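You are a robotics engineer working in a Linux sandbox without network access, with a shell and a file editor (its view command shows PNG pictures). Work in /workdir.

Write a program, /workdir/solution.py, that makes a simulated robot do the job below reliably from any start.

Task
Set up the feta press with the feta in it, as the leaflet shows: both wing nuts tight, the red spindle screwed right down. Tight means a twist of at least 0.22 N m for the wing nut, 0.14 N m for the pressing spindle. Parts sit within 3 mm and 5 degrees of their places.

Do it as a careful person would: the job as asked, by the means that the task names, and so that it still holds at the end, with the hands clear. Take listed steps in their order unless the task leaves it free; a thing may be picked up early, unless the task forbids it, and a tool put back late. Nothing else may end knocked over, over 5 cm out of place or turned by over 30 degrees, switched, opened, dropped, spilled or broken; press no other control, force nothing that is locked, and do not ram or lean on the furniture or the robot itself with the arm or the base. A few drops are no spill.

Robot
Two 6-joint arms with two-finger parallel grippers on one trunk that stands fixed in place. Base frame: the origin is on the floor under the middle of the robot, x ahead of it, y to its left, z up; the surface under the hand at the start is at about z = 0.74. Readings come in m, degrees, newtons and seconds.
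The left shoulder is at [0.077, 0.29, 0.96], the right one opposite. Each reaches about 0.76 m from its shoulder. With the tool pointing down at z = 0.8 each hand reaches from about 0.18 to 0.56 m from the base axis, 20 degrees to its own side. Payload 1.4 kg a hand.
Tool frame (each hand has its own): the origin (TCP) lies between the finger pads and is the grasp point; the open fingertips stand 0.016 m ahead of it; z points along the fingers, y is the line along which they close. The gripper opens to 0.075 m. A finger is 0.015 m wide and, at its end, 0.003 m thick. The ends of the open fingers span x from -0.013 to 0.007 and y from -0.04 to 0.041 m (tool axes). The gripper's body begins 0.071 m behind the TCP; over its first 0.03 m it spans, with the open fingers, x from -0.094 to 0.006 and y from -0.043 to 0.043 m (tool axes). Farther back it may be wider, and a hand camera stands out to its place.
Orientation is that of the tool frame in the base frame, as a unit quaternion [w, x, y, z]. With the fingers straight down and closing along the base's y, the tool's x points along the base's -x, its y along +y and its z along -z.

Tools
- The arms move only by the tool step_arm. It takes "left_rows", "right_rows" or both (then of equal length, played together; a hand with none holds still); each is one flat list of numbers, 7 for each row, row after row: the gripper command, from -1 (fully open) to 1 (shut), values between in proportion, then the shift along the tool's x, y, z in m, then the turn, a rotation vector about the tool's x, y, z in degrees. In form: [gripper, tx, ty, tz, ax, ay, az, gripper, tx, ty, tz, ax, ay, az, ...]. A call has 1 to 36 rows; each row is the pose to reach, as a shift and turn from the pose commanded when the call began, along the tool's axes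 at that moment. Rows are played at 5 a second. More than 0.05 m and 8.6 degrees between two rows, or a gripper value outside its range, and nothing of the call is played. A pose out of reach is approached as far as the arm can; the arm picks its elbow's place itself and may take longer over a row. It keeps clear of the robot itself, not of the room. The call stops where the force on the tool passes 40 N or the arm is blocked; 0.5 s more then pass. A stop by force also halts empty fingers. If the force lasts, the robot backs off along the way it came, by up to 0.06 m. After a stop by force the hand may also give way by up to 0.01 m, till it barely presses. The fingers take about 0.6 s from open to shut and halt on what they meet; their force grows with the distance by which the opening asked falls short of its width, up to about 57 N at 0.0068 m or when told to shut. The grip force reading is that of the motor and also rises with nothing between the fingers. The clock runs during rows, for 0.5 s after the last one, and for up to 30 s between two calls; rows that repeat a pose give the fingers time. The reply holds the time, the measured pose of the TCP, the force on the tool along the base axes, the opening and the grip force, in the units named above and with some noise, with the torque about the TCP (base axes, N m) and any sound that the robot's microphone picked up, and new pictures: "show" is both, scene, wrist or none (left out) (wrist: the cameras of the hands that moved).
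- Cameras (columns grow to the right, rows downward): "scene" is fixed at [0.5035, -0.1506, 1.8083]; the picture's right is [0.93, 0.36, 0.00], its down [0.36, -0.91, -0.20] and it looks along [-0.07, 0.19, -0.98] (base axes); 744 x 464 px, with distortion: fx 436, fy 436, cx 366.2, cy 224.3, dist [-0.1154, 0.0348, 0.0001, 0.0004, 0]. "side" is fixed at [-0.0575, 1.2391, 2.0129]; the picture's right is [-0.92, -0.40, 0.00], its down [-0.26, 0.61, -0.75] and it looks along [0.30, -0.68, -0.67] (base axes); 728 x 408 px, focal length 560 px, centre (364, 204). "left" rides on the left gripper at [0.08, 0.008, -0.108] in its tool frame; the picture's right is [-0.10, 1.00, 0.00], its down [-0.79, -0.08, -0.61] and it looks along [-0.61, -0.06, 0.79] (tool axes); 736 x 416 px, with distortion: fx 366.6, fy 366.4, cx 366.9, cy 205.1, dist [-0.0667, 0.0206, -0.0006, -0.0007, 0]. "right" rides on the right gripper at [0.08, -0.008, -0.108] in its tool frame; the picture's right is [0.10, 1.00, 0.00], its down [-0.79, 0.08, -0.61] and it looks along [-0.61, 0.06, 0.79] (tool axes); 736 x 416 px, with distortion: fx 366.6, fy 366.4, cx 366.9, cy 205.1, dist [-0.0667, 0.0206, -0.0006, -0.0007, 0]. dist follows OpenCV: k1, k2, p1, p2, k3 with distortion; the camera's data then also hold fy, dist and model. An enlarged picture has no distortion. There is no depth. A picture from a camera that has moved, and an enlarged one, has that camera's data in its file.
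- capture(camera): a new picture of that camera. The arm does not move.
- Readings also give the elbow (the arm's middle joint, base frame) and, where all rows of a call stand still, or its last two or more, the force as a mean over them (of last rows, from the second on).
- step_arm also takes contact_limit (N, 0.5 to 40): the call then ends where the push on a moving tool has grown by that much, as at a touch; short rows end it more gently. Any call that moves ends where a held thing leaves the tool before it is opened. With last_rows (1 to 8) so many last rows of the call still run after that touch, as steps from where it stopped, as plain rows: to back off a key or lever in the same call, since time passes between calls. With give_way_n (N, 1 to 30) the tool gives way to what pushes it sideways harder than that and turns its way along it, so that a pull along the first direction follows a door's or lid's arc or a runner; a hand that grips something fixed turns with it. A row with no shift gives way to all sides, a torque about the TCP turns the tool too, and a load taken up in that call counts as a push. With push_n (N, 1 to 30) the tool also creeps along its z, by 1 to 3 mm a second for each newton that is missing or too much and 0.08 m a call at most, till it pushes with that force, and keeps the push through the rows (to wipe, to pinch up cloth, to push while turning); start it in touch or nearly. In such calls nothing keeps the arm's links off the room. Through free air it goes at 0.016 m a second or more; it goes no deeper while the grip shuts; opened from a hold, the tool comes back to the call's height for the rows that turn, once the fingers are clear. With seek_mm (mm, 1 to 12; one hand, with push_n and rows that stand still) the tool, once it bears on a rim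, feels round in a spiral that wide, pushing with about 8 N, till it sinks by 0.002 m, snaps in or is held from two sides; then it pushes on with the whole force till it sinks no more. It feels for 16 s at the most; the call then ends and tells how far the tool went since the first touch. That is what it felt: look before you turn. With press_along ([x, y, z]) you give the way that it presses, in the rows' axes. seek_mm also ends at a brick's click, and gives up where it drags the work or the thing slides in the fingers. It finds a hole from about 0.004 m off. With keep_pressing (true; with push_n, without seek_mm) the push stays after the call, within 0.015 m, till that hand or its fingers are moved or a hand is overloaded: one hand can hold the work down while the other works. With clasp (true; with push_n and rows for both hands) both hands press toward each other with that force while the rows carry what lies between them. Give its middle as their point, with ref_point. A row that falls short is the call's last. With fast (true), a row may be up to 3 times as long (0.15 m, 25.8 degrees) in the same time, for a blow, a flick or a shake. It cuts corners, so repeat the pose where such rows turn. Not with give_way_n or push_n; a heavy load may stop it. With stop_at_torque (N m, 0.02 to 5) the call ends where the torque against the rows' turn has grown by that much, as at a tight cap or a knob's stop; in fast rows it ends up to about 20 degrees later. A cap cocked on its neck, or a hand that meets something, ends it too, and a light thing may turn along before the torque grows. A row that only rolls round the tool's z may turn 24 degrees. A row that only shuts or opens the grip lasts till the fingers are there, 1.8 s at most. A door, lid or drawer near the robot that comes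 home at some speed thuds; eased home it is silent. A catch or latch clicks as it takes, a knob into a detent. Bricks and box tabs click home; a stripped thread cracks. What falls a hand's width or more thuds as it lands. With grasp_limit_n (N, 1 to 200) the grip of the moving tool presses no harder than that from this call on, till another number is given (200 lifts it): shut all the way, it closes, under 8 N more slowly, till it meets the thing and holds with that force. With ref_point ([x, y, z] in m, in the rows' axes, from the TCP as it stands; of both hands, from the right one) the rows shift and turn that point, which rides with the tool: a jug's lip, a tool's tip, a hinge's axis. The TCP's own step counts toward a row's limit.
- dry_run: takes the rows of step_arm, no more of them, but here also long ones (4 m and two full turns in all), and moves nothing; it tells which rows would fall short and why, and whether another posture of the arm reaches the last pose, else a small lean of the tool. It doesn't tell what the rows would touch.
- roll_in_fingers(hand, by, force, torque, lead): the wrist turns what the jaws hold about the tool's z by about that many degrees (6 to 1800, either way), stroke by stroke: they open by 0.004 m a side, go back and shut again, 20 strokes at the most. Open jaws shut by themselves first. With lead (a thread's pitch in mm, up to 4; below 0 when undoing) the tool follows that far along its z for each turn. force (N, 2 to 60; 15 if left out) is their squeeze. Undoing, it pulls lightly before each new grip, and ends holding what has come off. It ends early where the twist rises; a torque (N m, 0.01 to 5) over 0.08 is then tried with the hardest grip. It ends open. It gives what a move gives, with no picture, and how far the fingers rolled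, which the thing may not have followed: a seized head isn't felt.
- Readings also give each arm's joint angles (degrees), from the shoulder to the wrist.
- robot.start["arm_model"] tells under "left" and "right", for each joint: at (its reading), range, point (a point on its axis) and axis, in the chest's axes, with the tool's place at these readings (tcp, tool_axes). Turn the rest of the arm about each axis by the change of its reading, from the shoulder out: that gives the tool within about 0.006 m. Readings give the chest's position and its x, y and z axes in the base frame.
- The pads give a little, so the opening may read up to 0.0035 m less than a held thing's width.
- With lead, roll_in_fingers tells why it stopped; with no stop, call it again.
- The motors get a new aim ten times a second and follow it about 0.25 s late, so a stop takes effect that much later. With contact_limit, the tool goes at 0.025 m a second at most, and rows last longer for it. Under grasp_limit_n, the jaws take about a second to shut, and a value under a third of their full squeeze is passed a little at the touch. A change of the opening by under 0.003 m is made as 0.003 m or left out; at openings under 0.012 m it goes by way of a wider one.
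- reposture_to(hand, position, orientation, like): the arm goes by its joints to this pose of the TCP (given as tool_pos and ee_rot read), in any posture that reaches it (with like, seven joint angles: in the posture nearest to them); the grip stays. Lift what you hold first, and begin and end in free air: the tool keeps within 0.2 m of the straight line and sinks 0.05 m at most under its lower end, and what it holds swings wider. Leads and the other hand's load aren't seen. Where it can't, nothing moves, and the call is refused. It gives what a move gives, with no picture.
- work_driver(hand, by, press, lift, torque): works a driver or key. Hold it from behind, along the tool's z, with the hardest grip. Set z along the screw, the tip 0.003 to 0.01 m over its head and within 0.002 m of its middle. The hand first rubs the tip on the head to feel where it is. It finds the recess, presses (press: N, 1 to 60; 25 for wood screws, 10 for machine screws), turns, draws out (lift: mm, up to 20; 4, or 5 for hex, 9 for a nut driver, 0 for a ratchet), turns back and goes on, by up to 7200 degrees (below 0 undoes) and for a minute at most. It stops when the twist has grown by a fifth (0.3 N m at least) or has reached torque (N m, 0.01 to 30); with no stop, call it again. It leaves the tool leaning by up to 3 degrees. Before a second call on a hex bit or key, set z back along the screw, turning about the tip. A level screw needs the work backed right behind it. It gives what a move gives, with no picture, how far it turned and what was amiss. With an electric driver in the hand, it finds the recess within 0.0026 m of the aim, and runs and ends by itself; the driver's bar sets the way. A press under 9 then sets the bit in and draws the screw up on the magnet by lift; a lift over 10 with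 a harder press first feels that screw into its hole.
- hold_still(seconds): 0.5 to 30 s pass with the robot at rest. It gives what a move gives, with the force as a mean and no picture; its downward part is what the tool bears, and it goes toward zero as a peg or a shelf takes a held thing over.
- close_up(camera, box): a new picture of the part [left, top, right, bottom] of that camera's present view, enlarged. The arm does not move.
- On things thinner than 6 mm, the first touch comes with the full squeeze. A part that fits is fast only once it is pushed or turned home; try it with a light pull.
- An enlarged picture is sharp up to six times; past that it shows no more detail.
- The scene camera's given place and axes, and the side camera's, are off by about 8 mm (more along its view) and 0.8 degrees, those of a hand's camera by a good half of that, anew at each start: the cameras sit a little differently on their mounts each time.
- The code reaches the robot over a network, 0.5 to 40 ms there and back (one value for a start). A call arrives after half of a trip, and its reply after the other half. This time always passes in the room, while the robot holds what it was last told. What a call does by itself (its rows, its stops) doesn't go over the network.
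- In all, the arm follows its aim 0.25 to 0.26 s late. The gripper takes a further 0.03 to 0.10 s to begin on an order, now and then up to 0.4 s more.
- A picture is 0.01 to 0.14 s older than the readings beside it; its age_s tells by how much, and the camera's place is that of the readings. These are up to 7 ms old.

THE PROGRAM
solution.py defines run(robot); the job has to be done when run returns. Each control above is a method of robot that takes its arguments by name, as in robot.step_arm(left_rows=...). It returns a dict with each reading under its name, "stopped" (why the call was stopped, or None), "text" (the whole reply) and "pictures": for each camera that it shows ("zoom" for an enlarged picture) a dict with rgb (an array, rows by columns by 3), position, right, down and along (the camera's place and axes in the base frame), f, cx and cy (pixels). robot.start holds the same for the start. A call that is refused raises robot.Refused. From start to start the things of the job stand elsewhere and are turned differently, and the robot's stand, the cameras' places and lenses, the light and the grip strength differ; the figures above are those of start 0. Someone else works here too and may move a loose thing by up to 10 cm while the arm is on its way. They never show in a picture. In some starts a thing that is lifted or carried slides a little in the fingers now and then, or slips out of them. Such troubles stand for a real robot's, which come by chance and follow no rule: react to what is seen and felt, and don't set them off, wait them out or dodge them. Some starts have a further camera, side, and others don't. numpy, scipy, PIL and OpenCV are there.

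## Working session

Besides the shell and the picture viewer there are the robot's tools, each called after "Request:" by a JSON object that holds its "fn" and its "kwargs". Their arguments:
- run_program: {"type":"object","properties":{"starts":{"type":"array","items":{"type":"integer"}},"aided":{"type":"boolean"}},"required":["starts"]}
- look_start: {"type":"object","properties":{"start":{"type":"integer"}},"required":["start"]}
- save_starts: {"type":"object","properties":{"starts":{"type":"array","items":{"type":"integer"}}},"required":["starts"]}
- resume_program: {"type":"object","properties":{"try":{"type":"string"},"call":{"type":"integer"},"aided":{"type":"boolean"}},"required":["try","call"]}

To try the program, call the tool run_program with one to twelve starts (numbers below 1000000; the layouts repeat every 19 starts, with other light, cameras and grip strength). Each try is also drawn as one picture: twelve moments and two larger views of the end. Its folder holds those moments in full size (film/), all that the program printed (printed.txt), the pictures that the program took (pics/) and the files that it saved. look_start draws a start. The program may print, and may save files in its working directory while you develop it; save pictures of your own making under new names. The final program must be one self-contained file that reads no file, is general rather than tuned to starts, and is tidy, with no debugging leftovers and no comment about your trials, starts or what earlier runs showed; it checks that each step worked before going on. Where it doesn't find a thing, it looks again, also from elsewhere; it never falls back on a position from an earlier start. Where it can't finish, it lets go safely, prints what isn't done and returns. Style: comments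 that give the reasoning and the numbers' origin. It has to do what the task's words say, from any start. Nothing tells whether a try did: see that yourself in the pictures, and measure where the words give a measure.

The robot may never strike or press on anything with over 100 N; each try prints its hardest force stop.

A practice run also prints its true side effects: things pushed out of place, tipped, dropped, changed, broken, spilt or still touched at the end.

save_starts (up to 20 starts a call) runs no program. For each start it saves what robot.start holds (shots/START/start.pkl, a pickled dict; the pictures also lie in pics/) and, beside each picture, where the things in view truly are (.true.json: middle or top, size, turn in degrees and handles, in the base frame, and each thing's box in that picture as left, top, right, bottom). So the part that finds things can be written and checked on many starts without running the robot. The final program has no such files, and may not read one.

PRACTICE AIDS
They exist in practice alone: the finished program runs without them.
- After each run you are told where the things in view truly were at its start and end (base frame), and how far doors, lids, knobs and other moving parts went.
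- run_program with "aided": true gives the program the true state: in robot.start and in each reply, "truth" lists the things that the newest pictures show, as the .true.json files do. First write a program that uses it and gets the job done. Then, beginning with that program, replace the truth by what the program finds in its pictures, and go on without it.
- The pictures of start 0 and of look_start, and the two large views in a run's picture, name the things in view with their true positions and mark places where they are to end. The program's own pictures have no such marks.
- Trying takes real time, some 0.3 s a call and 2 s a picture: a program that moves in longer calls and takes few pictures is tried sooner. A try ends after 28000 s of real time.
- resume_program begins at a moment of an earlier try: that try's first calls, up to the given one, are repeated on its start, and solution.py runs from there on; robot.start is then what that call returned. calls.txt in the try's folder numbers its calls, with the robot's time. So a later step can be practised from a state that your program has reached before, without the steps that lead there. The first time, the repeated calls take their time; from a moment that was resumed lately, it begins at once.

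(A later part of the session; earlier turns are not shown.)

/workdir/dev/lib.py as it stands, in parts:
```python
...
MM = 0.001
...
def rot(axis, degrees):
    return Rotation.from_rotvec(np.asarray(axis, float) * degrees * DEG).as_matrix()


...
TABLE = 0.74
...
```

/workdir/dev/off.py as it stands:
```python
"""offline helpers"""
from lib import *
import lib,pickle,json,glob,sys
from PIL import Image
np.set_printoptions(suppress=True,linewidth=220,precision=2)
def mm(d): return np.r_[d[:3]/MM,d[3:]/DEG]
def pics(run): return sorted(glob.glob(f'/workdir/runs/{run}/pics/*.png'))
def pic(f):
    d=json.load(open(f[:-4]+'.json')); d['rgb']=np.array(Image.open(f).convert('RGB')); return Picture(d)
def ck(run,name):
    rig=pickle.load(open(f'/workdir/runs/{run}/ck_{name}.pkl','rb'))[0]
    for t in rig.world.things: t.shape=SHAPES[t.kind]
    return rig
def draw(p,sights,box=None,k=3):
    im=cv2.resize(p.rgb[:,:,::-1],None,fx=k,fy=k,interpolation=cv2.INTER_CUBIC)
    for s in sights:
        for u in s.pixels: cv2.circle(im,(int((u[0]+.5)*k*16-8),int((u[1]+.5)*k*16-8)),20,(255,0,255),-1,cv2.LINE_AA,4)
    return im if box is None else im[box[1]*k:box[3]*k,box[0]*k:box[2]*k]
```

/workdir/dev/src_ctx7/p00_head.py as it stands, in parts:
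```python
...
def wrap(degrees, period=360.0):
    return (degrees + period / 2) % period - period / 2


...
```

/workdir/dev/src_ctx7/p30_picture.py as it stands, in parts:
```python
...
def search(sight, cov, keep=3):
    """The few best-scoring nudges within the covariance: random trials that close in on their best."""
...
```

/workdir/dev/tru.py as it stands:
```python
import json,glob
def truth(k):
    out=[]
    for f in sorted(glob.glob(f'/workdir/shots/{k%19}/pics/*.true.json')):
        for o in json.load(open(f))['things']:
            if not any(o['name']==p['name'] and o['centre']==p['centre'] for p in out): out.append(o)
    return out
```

View /tmp/m.png

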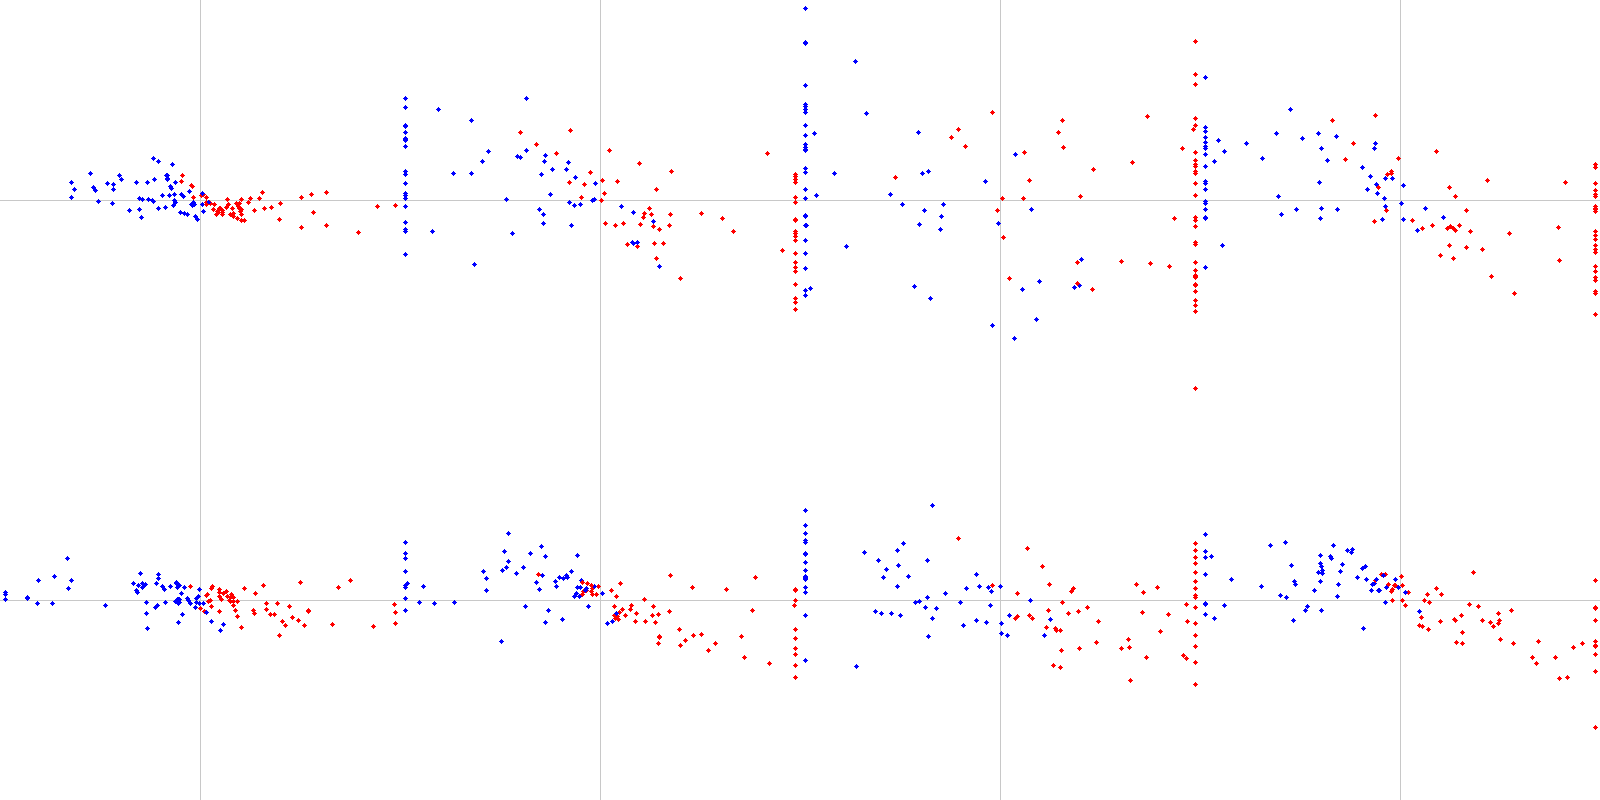

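```bash
cd /workdir
grep -h "TROUBLE" runs/03[012]_*/log.txt | sed 's/.*TROUBLE//' | sort | uniq -c | sort -rn; for r in runs/03[012]_*; do grep -B4 "!! .* has slipped" $r/log.txt | grep "step\|slipped" | grep -v "!! stack\|!! start_thr" | sed -e 's/  */ /g' | cut -c1-260 | sed "s|^|${r:5} |"; done
```

```text
      9  the nut lies otherwise than planned
      8  the base isn't where it was
      7  there is no way to bring the bar to its place
      7  the fingers met something on their way to the spindle
      6  there is no way to bring the nut to its place
      6  there is no way to bring the feta to its place
      6  the nut isn't where it was
      6  the arm was stopped on its way
      4  the nut has slipped
      4  the feta isn't in the fingers as it was
      3  the fingers missed the nut
      2  the tube isn't where it was
      2  the tray lies otherwise than planned
      1  the tray isn't where it was
      1  the tray isn't in the fingers as it was
      1  the tray has slipped
      1  the spindle has slipped
      1  the spindle doesn't find its thread
      1  the place of the feta is out of reach
      1  the nut isn't on its thread
      1  the nut doesn't find its thread
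      1  the fingers met something on their way to the tray
      1  the fingers met something on their way to the nut
      1  the feta isn't where it was
      1  the feta has slipped
      1  the drain sits 6.6 mm aside, 8.8 mm high and 9.9 degrees askew
      1  the drain has slipped
      1  the bar lies otherwise than planned
      1  the bar has slipped
030_start33  60 125.1 step l 2 p [554.6 271.3 773.4] q [ -3 63 55 59 15 -80] w15.8 g0 F [-2.3, 0.0, -0.3] M [-0.01, -0.02, 0.04] 
030_start33  61 126.6 step l 1 {'grasp_limit_n': 30} p [554.8 271.5 773.4] q [ -3 63 55 59 16 -80] w2.5 g31 F [0.37, 0.0, 1.88] M [-0.09, 0.05, -0.04] 
030_start33  62 127.7 step l 2 p [553. 271.7 797. ] q [ -2 61 52 64 16 -80] w0.0 g39 F [2.1, 0.3, -0.2] M [0.02, 0.01, -0.03] STOP stopped in row 2 (left hand): the held thing left the tool; the commanded pose is now the measured one
030_start33  62 127.7 !! take the tray has slipped
031_start19  203 315.3 step r 2 p [386.7 135.5 872.9] q [ 56 60 40 64 -26 56] w53.7 g5 F [-0.7, -11.5, 6.0] M [-0.5, 0.08, -0.05] 
031_start19  204 316.2 step r 2 p [385.1 146.3 872. ] q [ 56 58 45 59 -24 56] w53.6 g3 F [4.0, -5.9, 4.3] M [-0.22, -0.04, 0.06] 
031_start19  205 318.1 step r 2 p [371. 137.4 876.1] q [ 57 58 43 64 -23 56] w33.8 g0 F [0.3, 2.1, -0.4] M [-0.03, 0.03, -0.02] STOP stopped in row 2 (right hand): the held thing left the tool; the commanded pose is now the measured one
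031_start19  205 318.1 !! insert the feta has slipped
031_start31  858 1296.0 step l 2 p [331.6 -57.1 770.1] q [-64 66 61 64 28 76] w59.7 g0 F [0.6, -1.7, -0.3] M [0.02, 0.0, 0.01] 
031_start31  859 1297.4 step l 1 {'grasp_limit_n': 30} p [331.7 -57. 770.3] q [-64 66 61 63 28 76] w46.9 g30 F [0.06, -0.51, -0.02] M [0.02, -0.02, 0.02] 
031_start31  860 1298.6 step l 2 p [333.2 -57.8 797. ] q [-64 63 60 67 28 76] w33.1 g0 F [-0.4, 1.4, 0.4] M [0.01, 0.03, 0.03] STOP stopped in row 2 (left hand): the held thing left the tool; the commanded pose is now the measured one
031_start31  860 1298.6 !! take the spindle has slipped
032_start38  97 155.6 step l 16 p [427. 283.2 898.1] q [-7 22 97 51 1 50] w0.0 g40 F [2.8, -0.3, 0.2] M [-0.02, -0.01, -0.01] STOP stopped in row 4 (left hand): the held thing left the tool; the commanded pose is now the measured one
032_start38  97 155.6 !! hover the drain has slipped
032_start38  478 667.5 step r 2 p [ 499.7 -201.6 770.3] q [ 11 44 96 17 15 -32] w45.9 g0 F [-1.1, -0.3, 1.0] M [0.01, 0.05, 0.03] 
032_start38  479 668.9 step r 1 {'grasp_limit_n': 60} p [ 500.2 -201.4 770.3] q [ 11 44 96 17 15 -32] w31.6 g57 F [-1.08, -0.22, 1.18] M [-0.02, -0.03, 0.0] 
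032_start38  480 670.1 step r 2 p [ 499.8 -201.9 792.3] q [ 11 42 95 21 15 -32] w0.0 g44 F [0.4, -0.5, -1.0] M [0.0, 0.0, 0.0] STOP stopped in row 2 (right hand): the held thing left the tool; the commanded pose is now the measured one
032_start38  480 670.1 !! take the bar has slipped
032_start38  575 784.1 step r 2 p [ 401.1 -307.6 771.3] q [ 8 35 111 36 0 -92] w55.7 g0 F [0.0, -0.4, 0.7] M [-0.01, -0.04, 0.03] 
032_start38  576 785.4 step r 1 {'grasp_limit_n': 30} p [ 401.4 -308. 771.3] q [ 8 35 111 36 0 -92] w39.5 g28 F [-0.64, 0.18, 1.6] M [0.03, -0.06, 0.01] 
032_start38  577 786.6 step r 2 p [ 401.3 -307.9 796.3] q [ 8 31 110 41 0 -92] w14.6 g0 F [1.7, 1.0, 0.1] M [-0.04, 0.02, -0.01] STOP stopped in row 2 (right hand): the held thing left the tool; the commanded pose is now the measured one
032_start38  577 786.6 !! take the nut has slipped
032_start38  610 825.8 step r 29 p [ 387.2 -220.6 871.4] q [ 1 30 98 52 28 12] w0.0 g44 F [0.1, -1.1, -0.3] M [-0.01, -0.02, 0.01] STOP stopped in row 9 (right hand): the held thing left the tool; the commanded pose is now the measured one
032_start38  610 825.8 !! hover the nut has slipped
032_start38  831 1180.3 step r 2 p [368.2 -55.9 772.9] q [ 32 41 100 29 27 -53] w39.8 g28 F [0.7, 0.5, 0.0] M [-0.02, 0.01, 0.02] 
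032_start38  832 1181.2 step r 2 {'contact_limit': 3} p [367.4 -55.4 770.3] q [ 32 41 101 29 27 -53] w27.4 g14 F [0.2, 0.0, -1.2] M [0.01, 0.03, -0.01] STOP stopped in row 2 (right hand): touch; the commanded pose now lies on the row's line, as far along as the tool 
032_start38  832 1181.2 !! set_down the nut has slipped
032_start44  452 669.8 step r 2 p [448.8 4.4 773.1] q [ 32 60 63 51 28 -60] w40.0 g26 F [-1.5, -1.3, 0.6] M [0.0, 0.0, 0.02] 
032_start44  453 670.9 step r 2 {'contact_limit': 3} p [448.6 4.7 769.1] q [ 32 60 63 50 28 -60] w25.5 g0 F [0.6, 0.3, -0.7] M [-0.01, 0.0, 0.01] STOP stopped in row 2 (right hand): touch; the commanded pose now lies on the row's line, as far along as the tool 
032_start44  453 670.9 !! set_down the nut has slipped
```

```bash
cd /workdir/dev; export PYTHONPATH=.:$PYTHONPATH; grep -h "^real\|real " ../runs/032_*/printed.txt | cut -c1-60; python3 - <<'E'
from off import *
from tru import truth
for k in range(19):
    L=truth(k); g=[o for o in L if o['name'].startswith('green')][0]; w=[o for o in L if o['name'].startswith('white')][0]
    def rel(o,g): return (rot(Z,-g['yaw'])@(np.array(o['centre'])-[*g['centre'][:2],TABLE])/MM).round().astype(int).tolist(), round(wrap(o['yaw']-g['yaw'],360))
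    print(k,g['yaw'],[rel(o,g) for o in L if o['name'] in('cross bar','pressing spindle')],[rel(o,w) for o in L if o['name'] in('spacer tube',)],[ (np.array(o['centre'])[2]-TABLE).round(3) for o in L if o['name'] in('wing nut',)])
E
```

```text
real 870 cpu 109 ["128:base isn't where it was", "153:base i
real 2041 cpu 184 ["291:tube isn't where it was", '345:bar l
DONE real 2921 cpu 266 ['97:drain has slipped', "232:feta is
real 1480 cpu 162 ['67:tray lies otherwise than planned', '3
DONE real 2227 cpu 168 ["266:tube isn't where it was", '350:
real 1063 cpu 111 ['369:fingers missed nut', "372:nut isn't 
0 -89.0 [([1, 120, 29], 0), ([55, 60, 43], -34)] [([-95, -49, 55], 0), ([-95, 51, 55], 0)] [np.float64(0.02), np.float64(0.02)]
1 -92.0 [([0, 120, 29], 0), ([70, 40, 43], 0)] [([-95, -50, 55], 0), ([-95, 50, 55], 0)] [np.float64(0.02), np.float64(0.02)]
2 -89.0 [([1, 120, 29], 0), ([110, 14, 33], -130)] [([-95, -50, 55], 0), ([-94, 50, 55], 0)] [np.float64(0.023), np.float64(0.02)]
3 -84.0 [([0, 121, 29], 0), ([70, 40, 43], 0)] [([-96, -49, 55], 0), ([-94, 51, 55], 0)] [np.float64(0.02), np.float64(0.02)]
4 -94.0 [([0, 119, 29], 0), ([40, -7, 33], -100)] [([-95, -50, 55], 0), ([-95, 50, 55], 0)] [np.float64(0.02), np.float64(0.023)]
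5 -94.0 [([-1, 120, 29], 0), ([69, 41, 43], 0)] [([-95, -50, 55], 0), ([-95, 50, 55], 0)] [np.float64(0.023), np.float64(0.02)]
6 -89.0 [([0, 120, 29], 0), ([70, 40, 43], 0)] [([-95, -49, 55], 0), ([-95, 51, 55], 0)] [np.float64(0.02), np.float64(0.02)]Traceback (most recent call last):
  File "<stdin>", line 4, in <module>
IndexError: list index out of range
```

```bash
cd /workdir; cat > dev/stats.py <<'E'
import re,glob,sys,collections,numpy as np
D=collections.defaultdict(list)
for f in sum([glob.glob('/workdir/runs/%s_*/log.txt'%p) for p in sys.argv[1:]],[]):
    for l in open(f):
        m=re.search(r'see ([a-z ]+?) (left|right|scene) f(\d+) (True|False) (.*?) d \[',l)
        if m:
            fits=[tuple(map(float,x)) for x in re.findall(r'\[([\d.]+) ([\d.]+) n(\d+)\]',m[5])]
            if fits: D[m[1],'scene' if m[2]=='scene' else 'wide' if int(m[3])<450 else 'zoom'].append((m[4]=='True',*max(fits),f.split('/')[3]+':'+l.split()[0]))
for k in sorted(D):
    T=np.array([x[1:3] for x in D[k] if x[0]]); F=[x[1:] for x in D[k] if not x[0]]
    print(k,len(T),'support',np.percentile(T[:,0],[0,1,5,50]).round(2) if len(T) else '','tint',np.percentile(T[:,1],[0,1,5,50]).round(2) if len(T) else '','false',len(F),[(a,b) for a,b,c,d in sorted(F)[::-1][:7]])
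E
python3 dev/stats.py 031 032
```

```text
('bar', 'scene') 23 support [0.7  0.7  0.71 0.82] tint [0.58 0.59 0.65 0.85] false 0 []
('bar', 'wide') 378 support [0.52 0.67 0.72 0.8 ] tint [0.55 0.62 0.71 0.88] false 11 [(0.79, 0.49), (0.77, 0.42), (0.76, 0.54), (0.76, 0.48), (0.76, 0.47), (0.75, 0.54), (0.75, 0.53)]
('base', 'scene') 30 support [0.69 0.71 0.75 0.78] tint [0.57 0.57 0.7  0.98] false 1 [(0.78, 0.51)]
('base', 'wide') 516 support [0.59 0.65 0.71 0.78] tint [0.57 0.64 0.83 0.99] false 5 [(0.8, 0.22), (0.76, 0.49), (0.76, 0.47), (0.75, 0.43), (0.72, 0.46)]
('drain', 'scene') 12 support [0.79 0.79 0.8  0.82] tint [0.94 0.94 0.96 0.99] false 0 []
('drain', 'wide') 378 support [0.46 0.49 0.58 0.78] tint [0.56 0.6  0.7  0.97] false 15 [(0.83, 0.15), (0.83, 0.15), (0.83, 0.13), (0.82, 0.19), (0.82, 0.15), (0.82, 0.14), (0.81, 0.18)]
('drain', 'zoom') 17 support [0.74 0.74 0.74 0.81] tint [0.93 0.93 0.93 0.96] false 0 []
('feta', 'scene') 20 support [0.74 0.75 0.78 0.84] tint [0.98 0.98 0.98 1.  ] false 0 []
('feta', 'wide') 164 support [0.46 0.57 0.67 0.82] tint [0.61 0.65 0.72 0.97] false 6 [(0.81, 0.58), (0.81, 0.58), (0.79, 0.6), (0.79, 0.57), (0.61, 0.59), (0.43, 1.0)]
('feta', 'zoom') 16 support [0.45 0.46 0.48 0.66] tint [0.63 0.64 0.69 0.89] false 0 []
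('green board', 'scene') 30 support [0.72 0.72 0.75 0.83] tint [0.61 0.61 0.65 0.96] false 0 []
('green board', 'wide') 48 support [0.79 0.79 0.8  0.84] tint [0.77 0.81 0.88 0.94] false 0 []
('holder', 'scene') 2 support [0.58 0.58 0.58 0.6 ] tint [0.83 0.83 0.83 0.86] false 1 [(0.0, 0.0)]
('leaflet', 'scene') 10 support [0.77 0.77 0.78 0.86] tint [0.79 0.79 0.79 0.84] false 0 []
('mould', 'scene') 14 support [0.79 0.8  0.82 0.84] tint [0.89 0.89 0.9  0.98] false 0 []
('mould', 'wide') 459 support [0.6  0.73 0.78 0.84] tint [0.75 0.8  0.89 0.98] false 0 []
('nut', 'scene') 56 support [0.67 0.68 0.7  0.77] tint [0.66 0.75 0.91 0.98] false 0 []
('nut', 'wide') 288 support [0.6  0.64 0.66 0.74] tint [0.45 0.49 0.55 0.78] false 13 [(0.72, 0.44), (0.71, 0.44), (0.49, 0.83), (0.48, 0.81), (0.48, 0.61), (0.47, 0.8), (0.46, 0.7)]
('nut', 'zoom') 287 support [0.39 0.45 0.62 0.71] tint [0.48 0.49 0.54 0.79] false 13 [(0.72, 0.44), (0.39, 0.74), (0.39, 0.72), (0.35, 0.7), (0.35, 0.67), (0.33, 0.79), (0.32, 0.8)]
('plate', 'scene') 20 support [0.68 0.68 0.68 0.75] tint [0.86 0.86 0.88 0.94] false 0 []
('plate', 'wide') 199 support [0.45 0.48 0.64 0.79] tint [0.72 0.75 0.79 0.92] false 8 [(0.41, 0.94), (0.39, 0.9), (0.39, 0.85), (0.03, 0.93), (0.0, 0.0), (0.0, 0.0), (0.0, 0.0)]
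('plate', 'zoom') 21 support [0.57 0.57 0.58 0.63] tint [0.79 0.79 0.79 0.94] false 0 []
('spindle', 'scene') 30 support [0.67 0.67 0.69 0.81] tint [0.94 0.94 0.94 0.99] false 0 []
('spindle', 'wide') 147 support [0.6  0.62 0.64 0.7 ] tint [0.81 0.84 0.91 0.98] false 0 []
('spindle', 'zoom') 87 support [0.5  0.5  0.51 0.57] tint [0.88 0.88 0.95 0.98] false 0 []
('tray', 'scene') 10 support [0.7  0.7  0.71 0.73] tint [1. 1. 1. 1.] false 0 []
('tray', 'wide') 427 support [0.53 0.57 0.6  0.71] tint [0.   0.   0.12 0.75] false 0 []
('tray', 'zoom') 2 support [0.68 0.68 0.68 0.68] tint [1. 1. 1. 1.] false 0 []
('tube', 'scene') 37 support [0.78 0.78 0.8  0.85] tint [0.85 0.86 0.92 0.99] false 0 []
('tube', 'wide') 311 support [0.69 0.7  0.72 0.82] tint [0.55 0.56 0.65 0.97] false 71 [(0.85, 0.51), (0.85, 0.45), (0.85, 0.41), (0.84, 0.53), (0.84, 0.43), (0.84, 0.37), (0.84, 0.31)]
('tube', 'zoom') 98 support [0.63 0.63 0.65 0.73] tint [0.82 0.83 0.87 0.99] false 2 [(0.23, 0.0), (0.18, 0.0)]
('white board', 'scene') 10 support [0.68 0.69 0.71 0.76] tint [0.73 0.73 0.74 0.8 ] false 0 []
```

```bash
cd /workdir/dev; cat mkworld.py | head -40; cat t_plan.py; ls ../runs/032_start28/pics | head -12; ls ../runs | tr '\n' ' '; du -sh ../runs; df -h /workdir | tail -1; cat ed.py; cat src/p00_head.py | head -30
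```

```text
from off import *
from tru import truth
from dv import KIND
def mkworld(k):
    st=pickle.load(open(f'/workdir/shots/{k%19}/start.pkl','rb')); w=World(st)
    ts=truth(k)
    if not any(o['name']=='green prep board' for o in ts): ts.append(dict(name='green prep board',centre=[0.49,-0.09,0.757],yaw=-90,size=[0,0,0]))
    for o in ts:
        kind=KIND.get(o['name'])
        if kind in ('base','green board','white board'): w.add(kind,pose((*o['centre'][:2],TABLE),rot(Z,o['yaw'])),LYING)
        elif 'leaflet' in o['name']: w.add('leaflet',pose((*o['centre'][:2],TABLE),rot(Z,o['yaw']+90)),LYING)
    for o in ts:
        kind=KIND.get(o['name'])
        if kind in PINCHES and kind!='base':
            R=rot(Z,o['yaw'])@rot(X,90 if o['tilt']>45 else 0)
            T=pose(np.array(o['centre'])-R@SHAPES[kind].middle,R)
            T=w.settle(kind,T)[0]; t=w.add(kind,T,LYING)
            if kind=='tube': w.add('peg',T,LYING)
            if kind=='bar': w.add('cradle',T,LYING)
            if kind=='spindle' and o['tilt']<45: w.add('holder',T,LYING)
    w.base=w.all('base')[0]; w.edge=w.base.T[0,3]-0.25
    return w
"""offline: plans of all legs on all layouts"""
import sys,time
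from mkworld import *
import lib
class Got(Exception): pass
def seats_of(J,thing,side):
    if thing.kind in STACK: return J.seats_for(thing,side)
    def fetch(t,seats): raise Got(seats)
    J.fetch=fetch
    try: Fitter.start_thread(J,thing,side)
    except Got as g: return g.args[0]
def shake(w,t,rng):
    rel=Relief(w,[t])
    for _ in range(50):
        d=rng.normal(size=2); d=np.r_[d/np.linalg.norm(d)*rng.uniform(0.02,0.1),0]; c=apply(t.T,t.shape.middle)
        T=pose(c+d,rot(Z,rng.uniform(-30,30)))@pose(-c)@t.T
        T=w.settle(t.kind,T)[0]
        if t.kind=='nut' and T[2,2]<.5 and rng.random()<.5: T=T@pose(R=rot(Z,rng.choice([-16,16])))
        if rel.lack(apply(T,t.shape.cloud),0)<4*MM and Relief(w,[t]+w.all('green board','white board')).lack(apply(T,t.shape.cloud),1)<0.0: t.local=T; return
def one(k,seed=0):
    w=mkworld(k); rng=np.random.default_rng(seed*100+k)
    J=Job.__new__(Job); J.world=w; J.arms=list(w.arms.values())
    for a in J.arms: a.errors[:6]+=rng.normal(size=6)*np.array([.7,.7,.7,2.5,1.5,2.5])*DEG*bool(seed); a.errors[12:15]+=rng.normal(size=3)*.006*bool(seed)
    out=[]; t0=time.time()
    for _ in range(4):
      if stretch(*flat(w.base.T))>FULL_REACH:
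        w.base.local=plan_drag(w)[3][-1]; out.append('drag%.3f'%stretch(*flat(w.base.T)))
    loose=[t for t in w.things if t.kind in PINCHES and t is not w.base]
    for kind,side in STEPS_OF_LEAFLET:
        c=[t for t in loose if t.kind==kind]
        if not c: out.append(kind+':absent'); continue
        thing=c[0]; loose.remove(thing)
        if seed and kind not in('bar','tube') and not(kind=='spindle' and thing.T[2,2]>.5): shake(w,thing,rng)
        seats=seats_of(J,thing,side); known=[]; s=''
        for n in range(10):
            leg=next_leg(w,thing,seats,known)
            if leg is None: s+='!NOWAY'; break
            arm,grasp,width,seat=leg; known=[] if seat in seats or arm.held else [seat]
            if not arm.held:
                arm.T=thing.T@grasp; arm.width=width; thing.parent=arm; thing.local=inv(grasp); arm.held=thing; s+=arm.hand[0]; continue
            arm.held=None
            if seat in seats: s+='%.0f'%angle_between((seat.T@grasp)[:3,2],-Z); break
            thing.parent=None; thing.local=seat.ends
        else: s+='!LOOP'
        for a in J.arms: a.held=None
        thing.parent=w.base; thing.local=inv(w.base.T)@(seat.T if '!' not in s else seats[0].T)
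        if kind in THREADS: thing.local[2,3]=THREADS[kind].home
        out.append(kind[:3]+':'+s)
    print(k,seed,' '.join(out),'%.0fs'%(time.time()-t0),flush=True)
if __name__=='__main__':
    for seed in eval(sys.argv[1]):
        for k in eval(sys.argv[2]): one(k,seed)
000_left.json
000_left.png
000_right.json
000_right.png
000_scene.json
000_scene.png
000_side.json
000_side.png
004_scene.json
004_scene.png
005_zoom.json
005_zoom.png
001_start0 003_start0 004_start0 004_start4 005_start0 006_start0 007_start0 007_start12 007_start14 007_start17 007_start18 007_start2 007_start5 007_start7 008_start15 008_start17 008_start2 008_start8 009_start8 010_start15 010_start8 011_start15 012_start2 013_start2 014_start8 015_start8 016_start8 017_start8 018_start0 018_start12 018_start18 018_start8 019_start15 019_start8 020_start15 020_start8 021_start8 022_start8 023_start8 024_start8 025_start8 026_start8 027_start8 028_start8 029_start8 030_start19 030_start20 030_start25 030_start29 030_start30 030_start33 031_start19 031_start25 031_start31 031_start33 032_start22 032_start28 032_start38 032_start44 032_start48 032_start52 033_start52 034_start52 4.0G	../runs
/dev/vda        252G  5.6G   76G   7% /
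def sub(f,a,b,c=1):
    import glob
    f=glob.glob('/workdir/dev/src/'+f+'*')[0]
    s=open(f).read(); assert a in s,(f,a); open(f,'w').write(s.replace(a,b,c))
def swap(f,a,b,new):
    """replaces from the start of a up to the start of b (None: the end)"""
    import glob
    f=glob.glob('/workdir/dev/src/'+f+'*')[0]
    s=open(f).read(); i=s.index(a); j=len(s) if b is None else s.index(b,i+1); open(f,'w').write(s[:i]+new+s[j:])
"""Sets up the feta press as its leaflet shows."""
import functools
import itertools

import cv2
import numpy as np
from scipy.spatial import ConvexHull
from scipy.spatial.transform import Rotation

MM = 0.001
DEG = np.pi / 180
HANDS = ("left", "right")
X, Y, Z = np.eye(3)


# --------------------------------------------------------------------------------------
# Poses
# --------------------------------------------------------------------------------------
def rot(axis, degrees):
    return Rotation.from_rotvec(np.asarray(axis, float) * degrees * DEG).as_matrix()


def pose(p=(0, 0, 0), R=None):
    T = np.eye(4)
    T[:3, 3] = p
    if R is not None:
        T[:3, :3] = R
    return T
```

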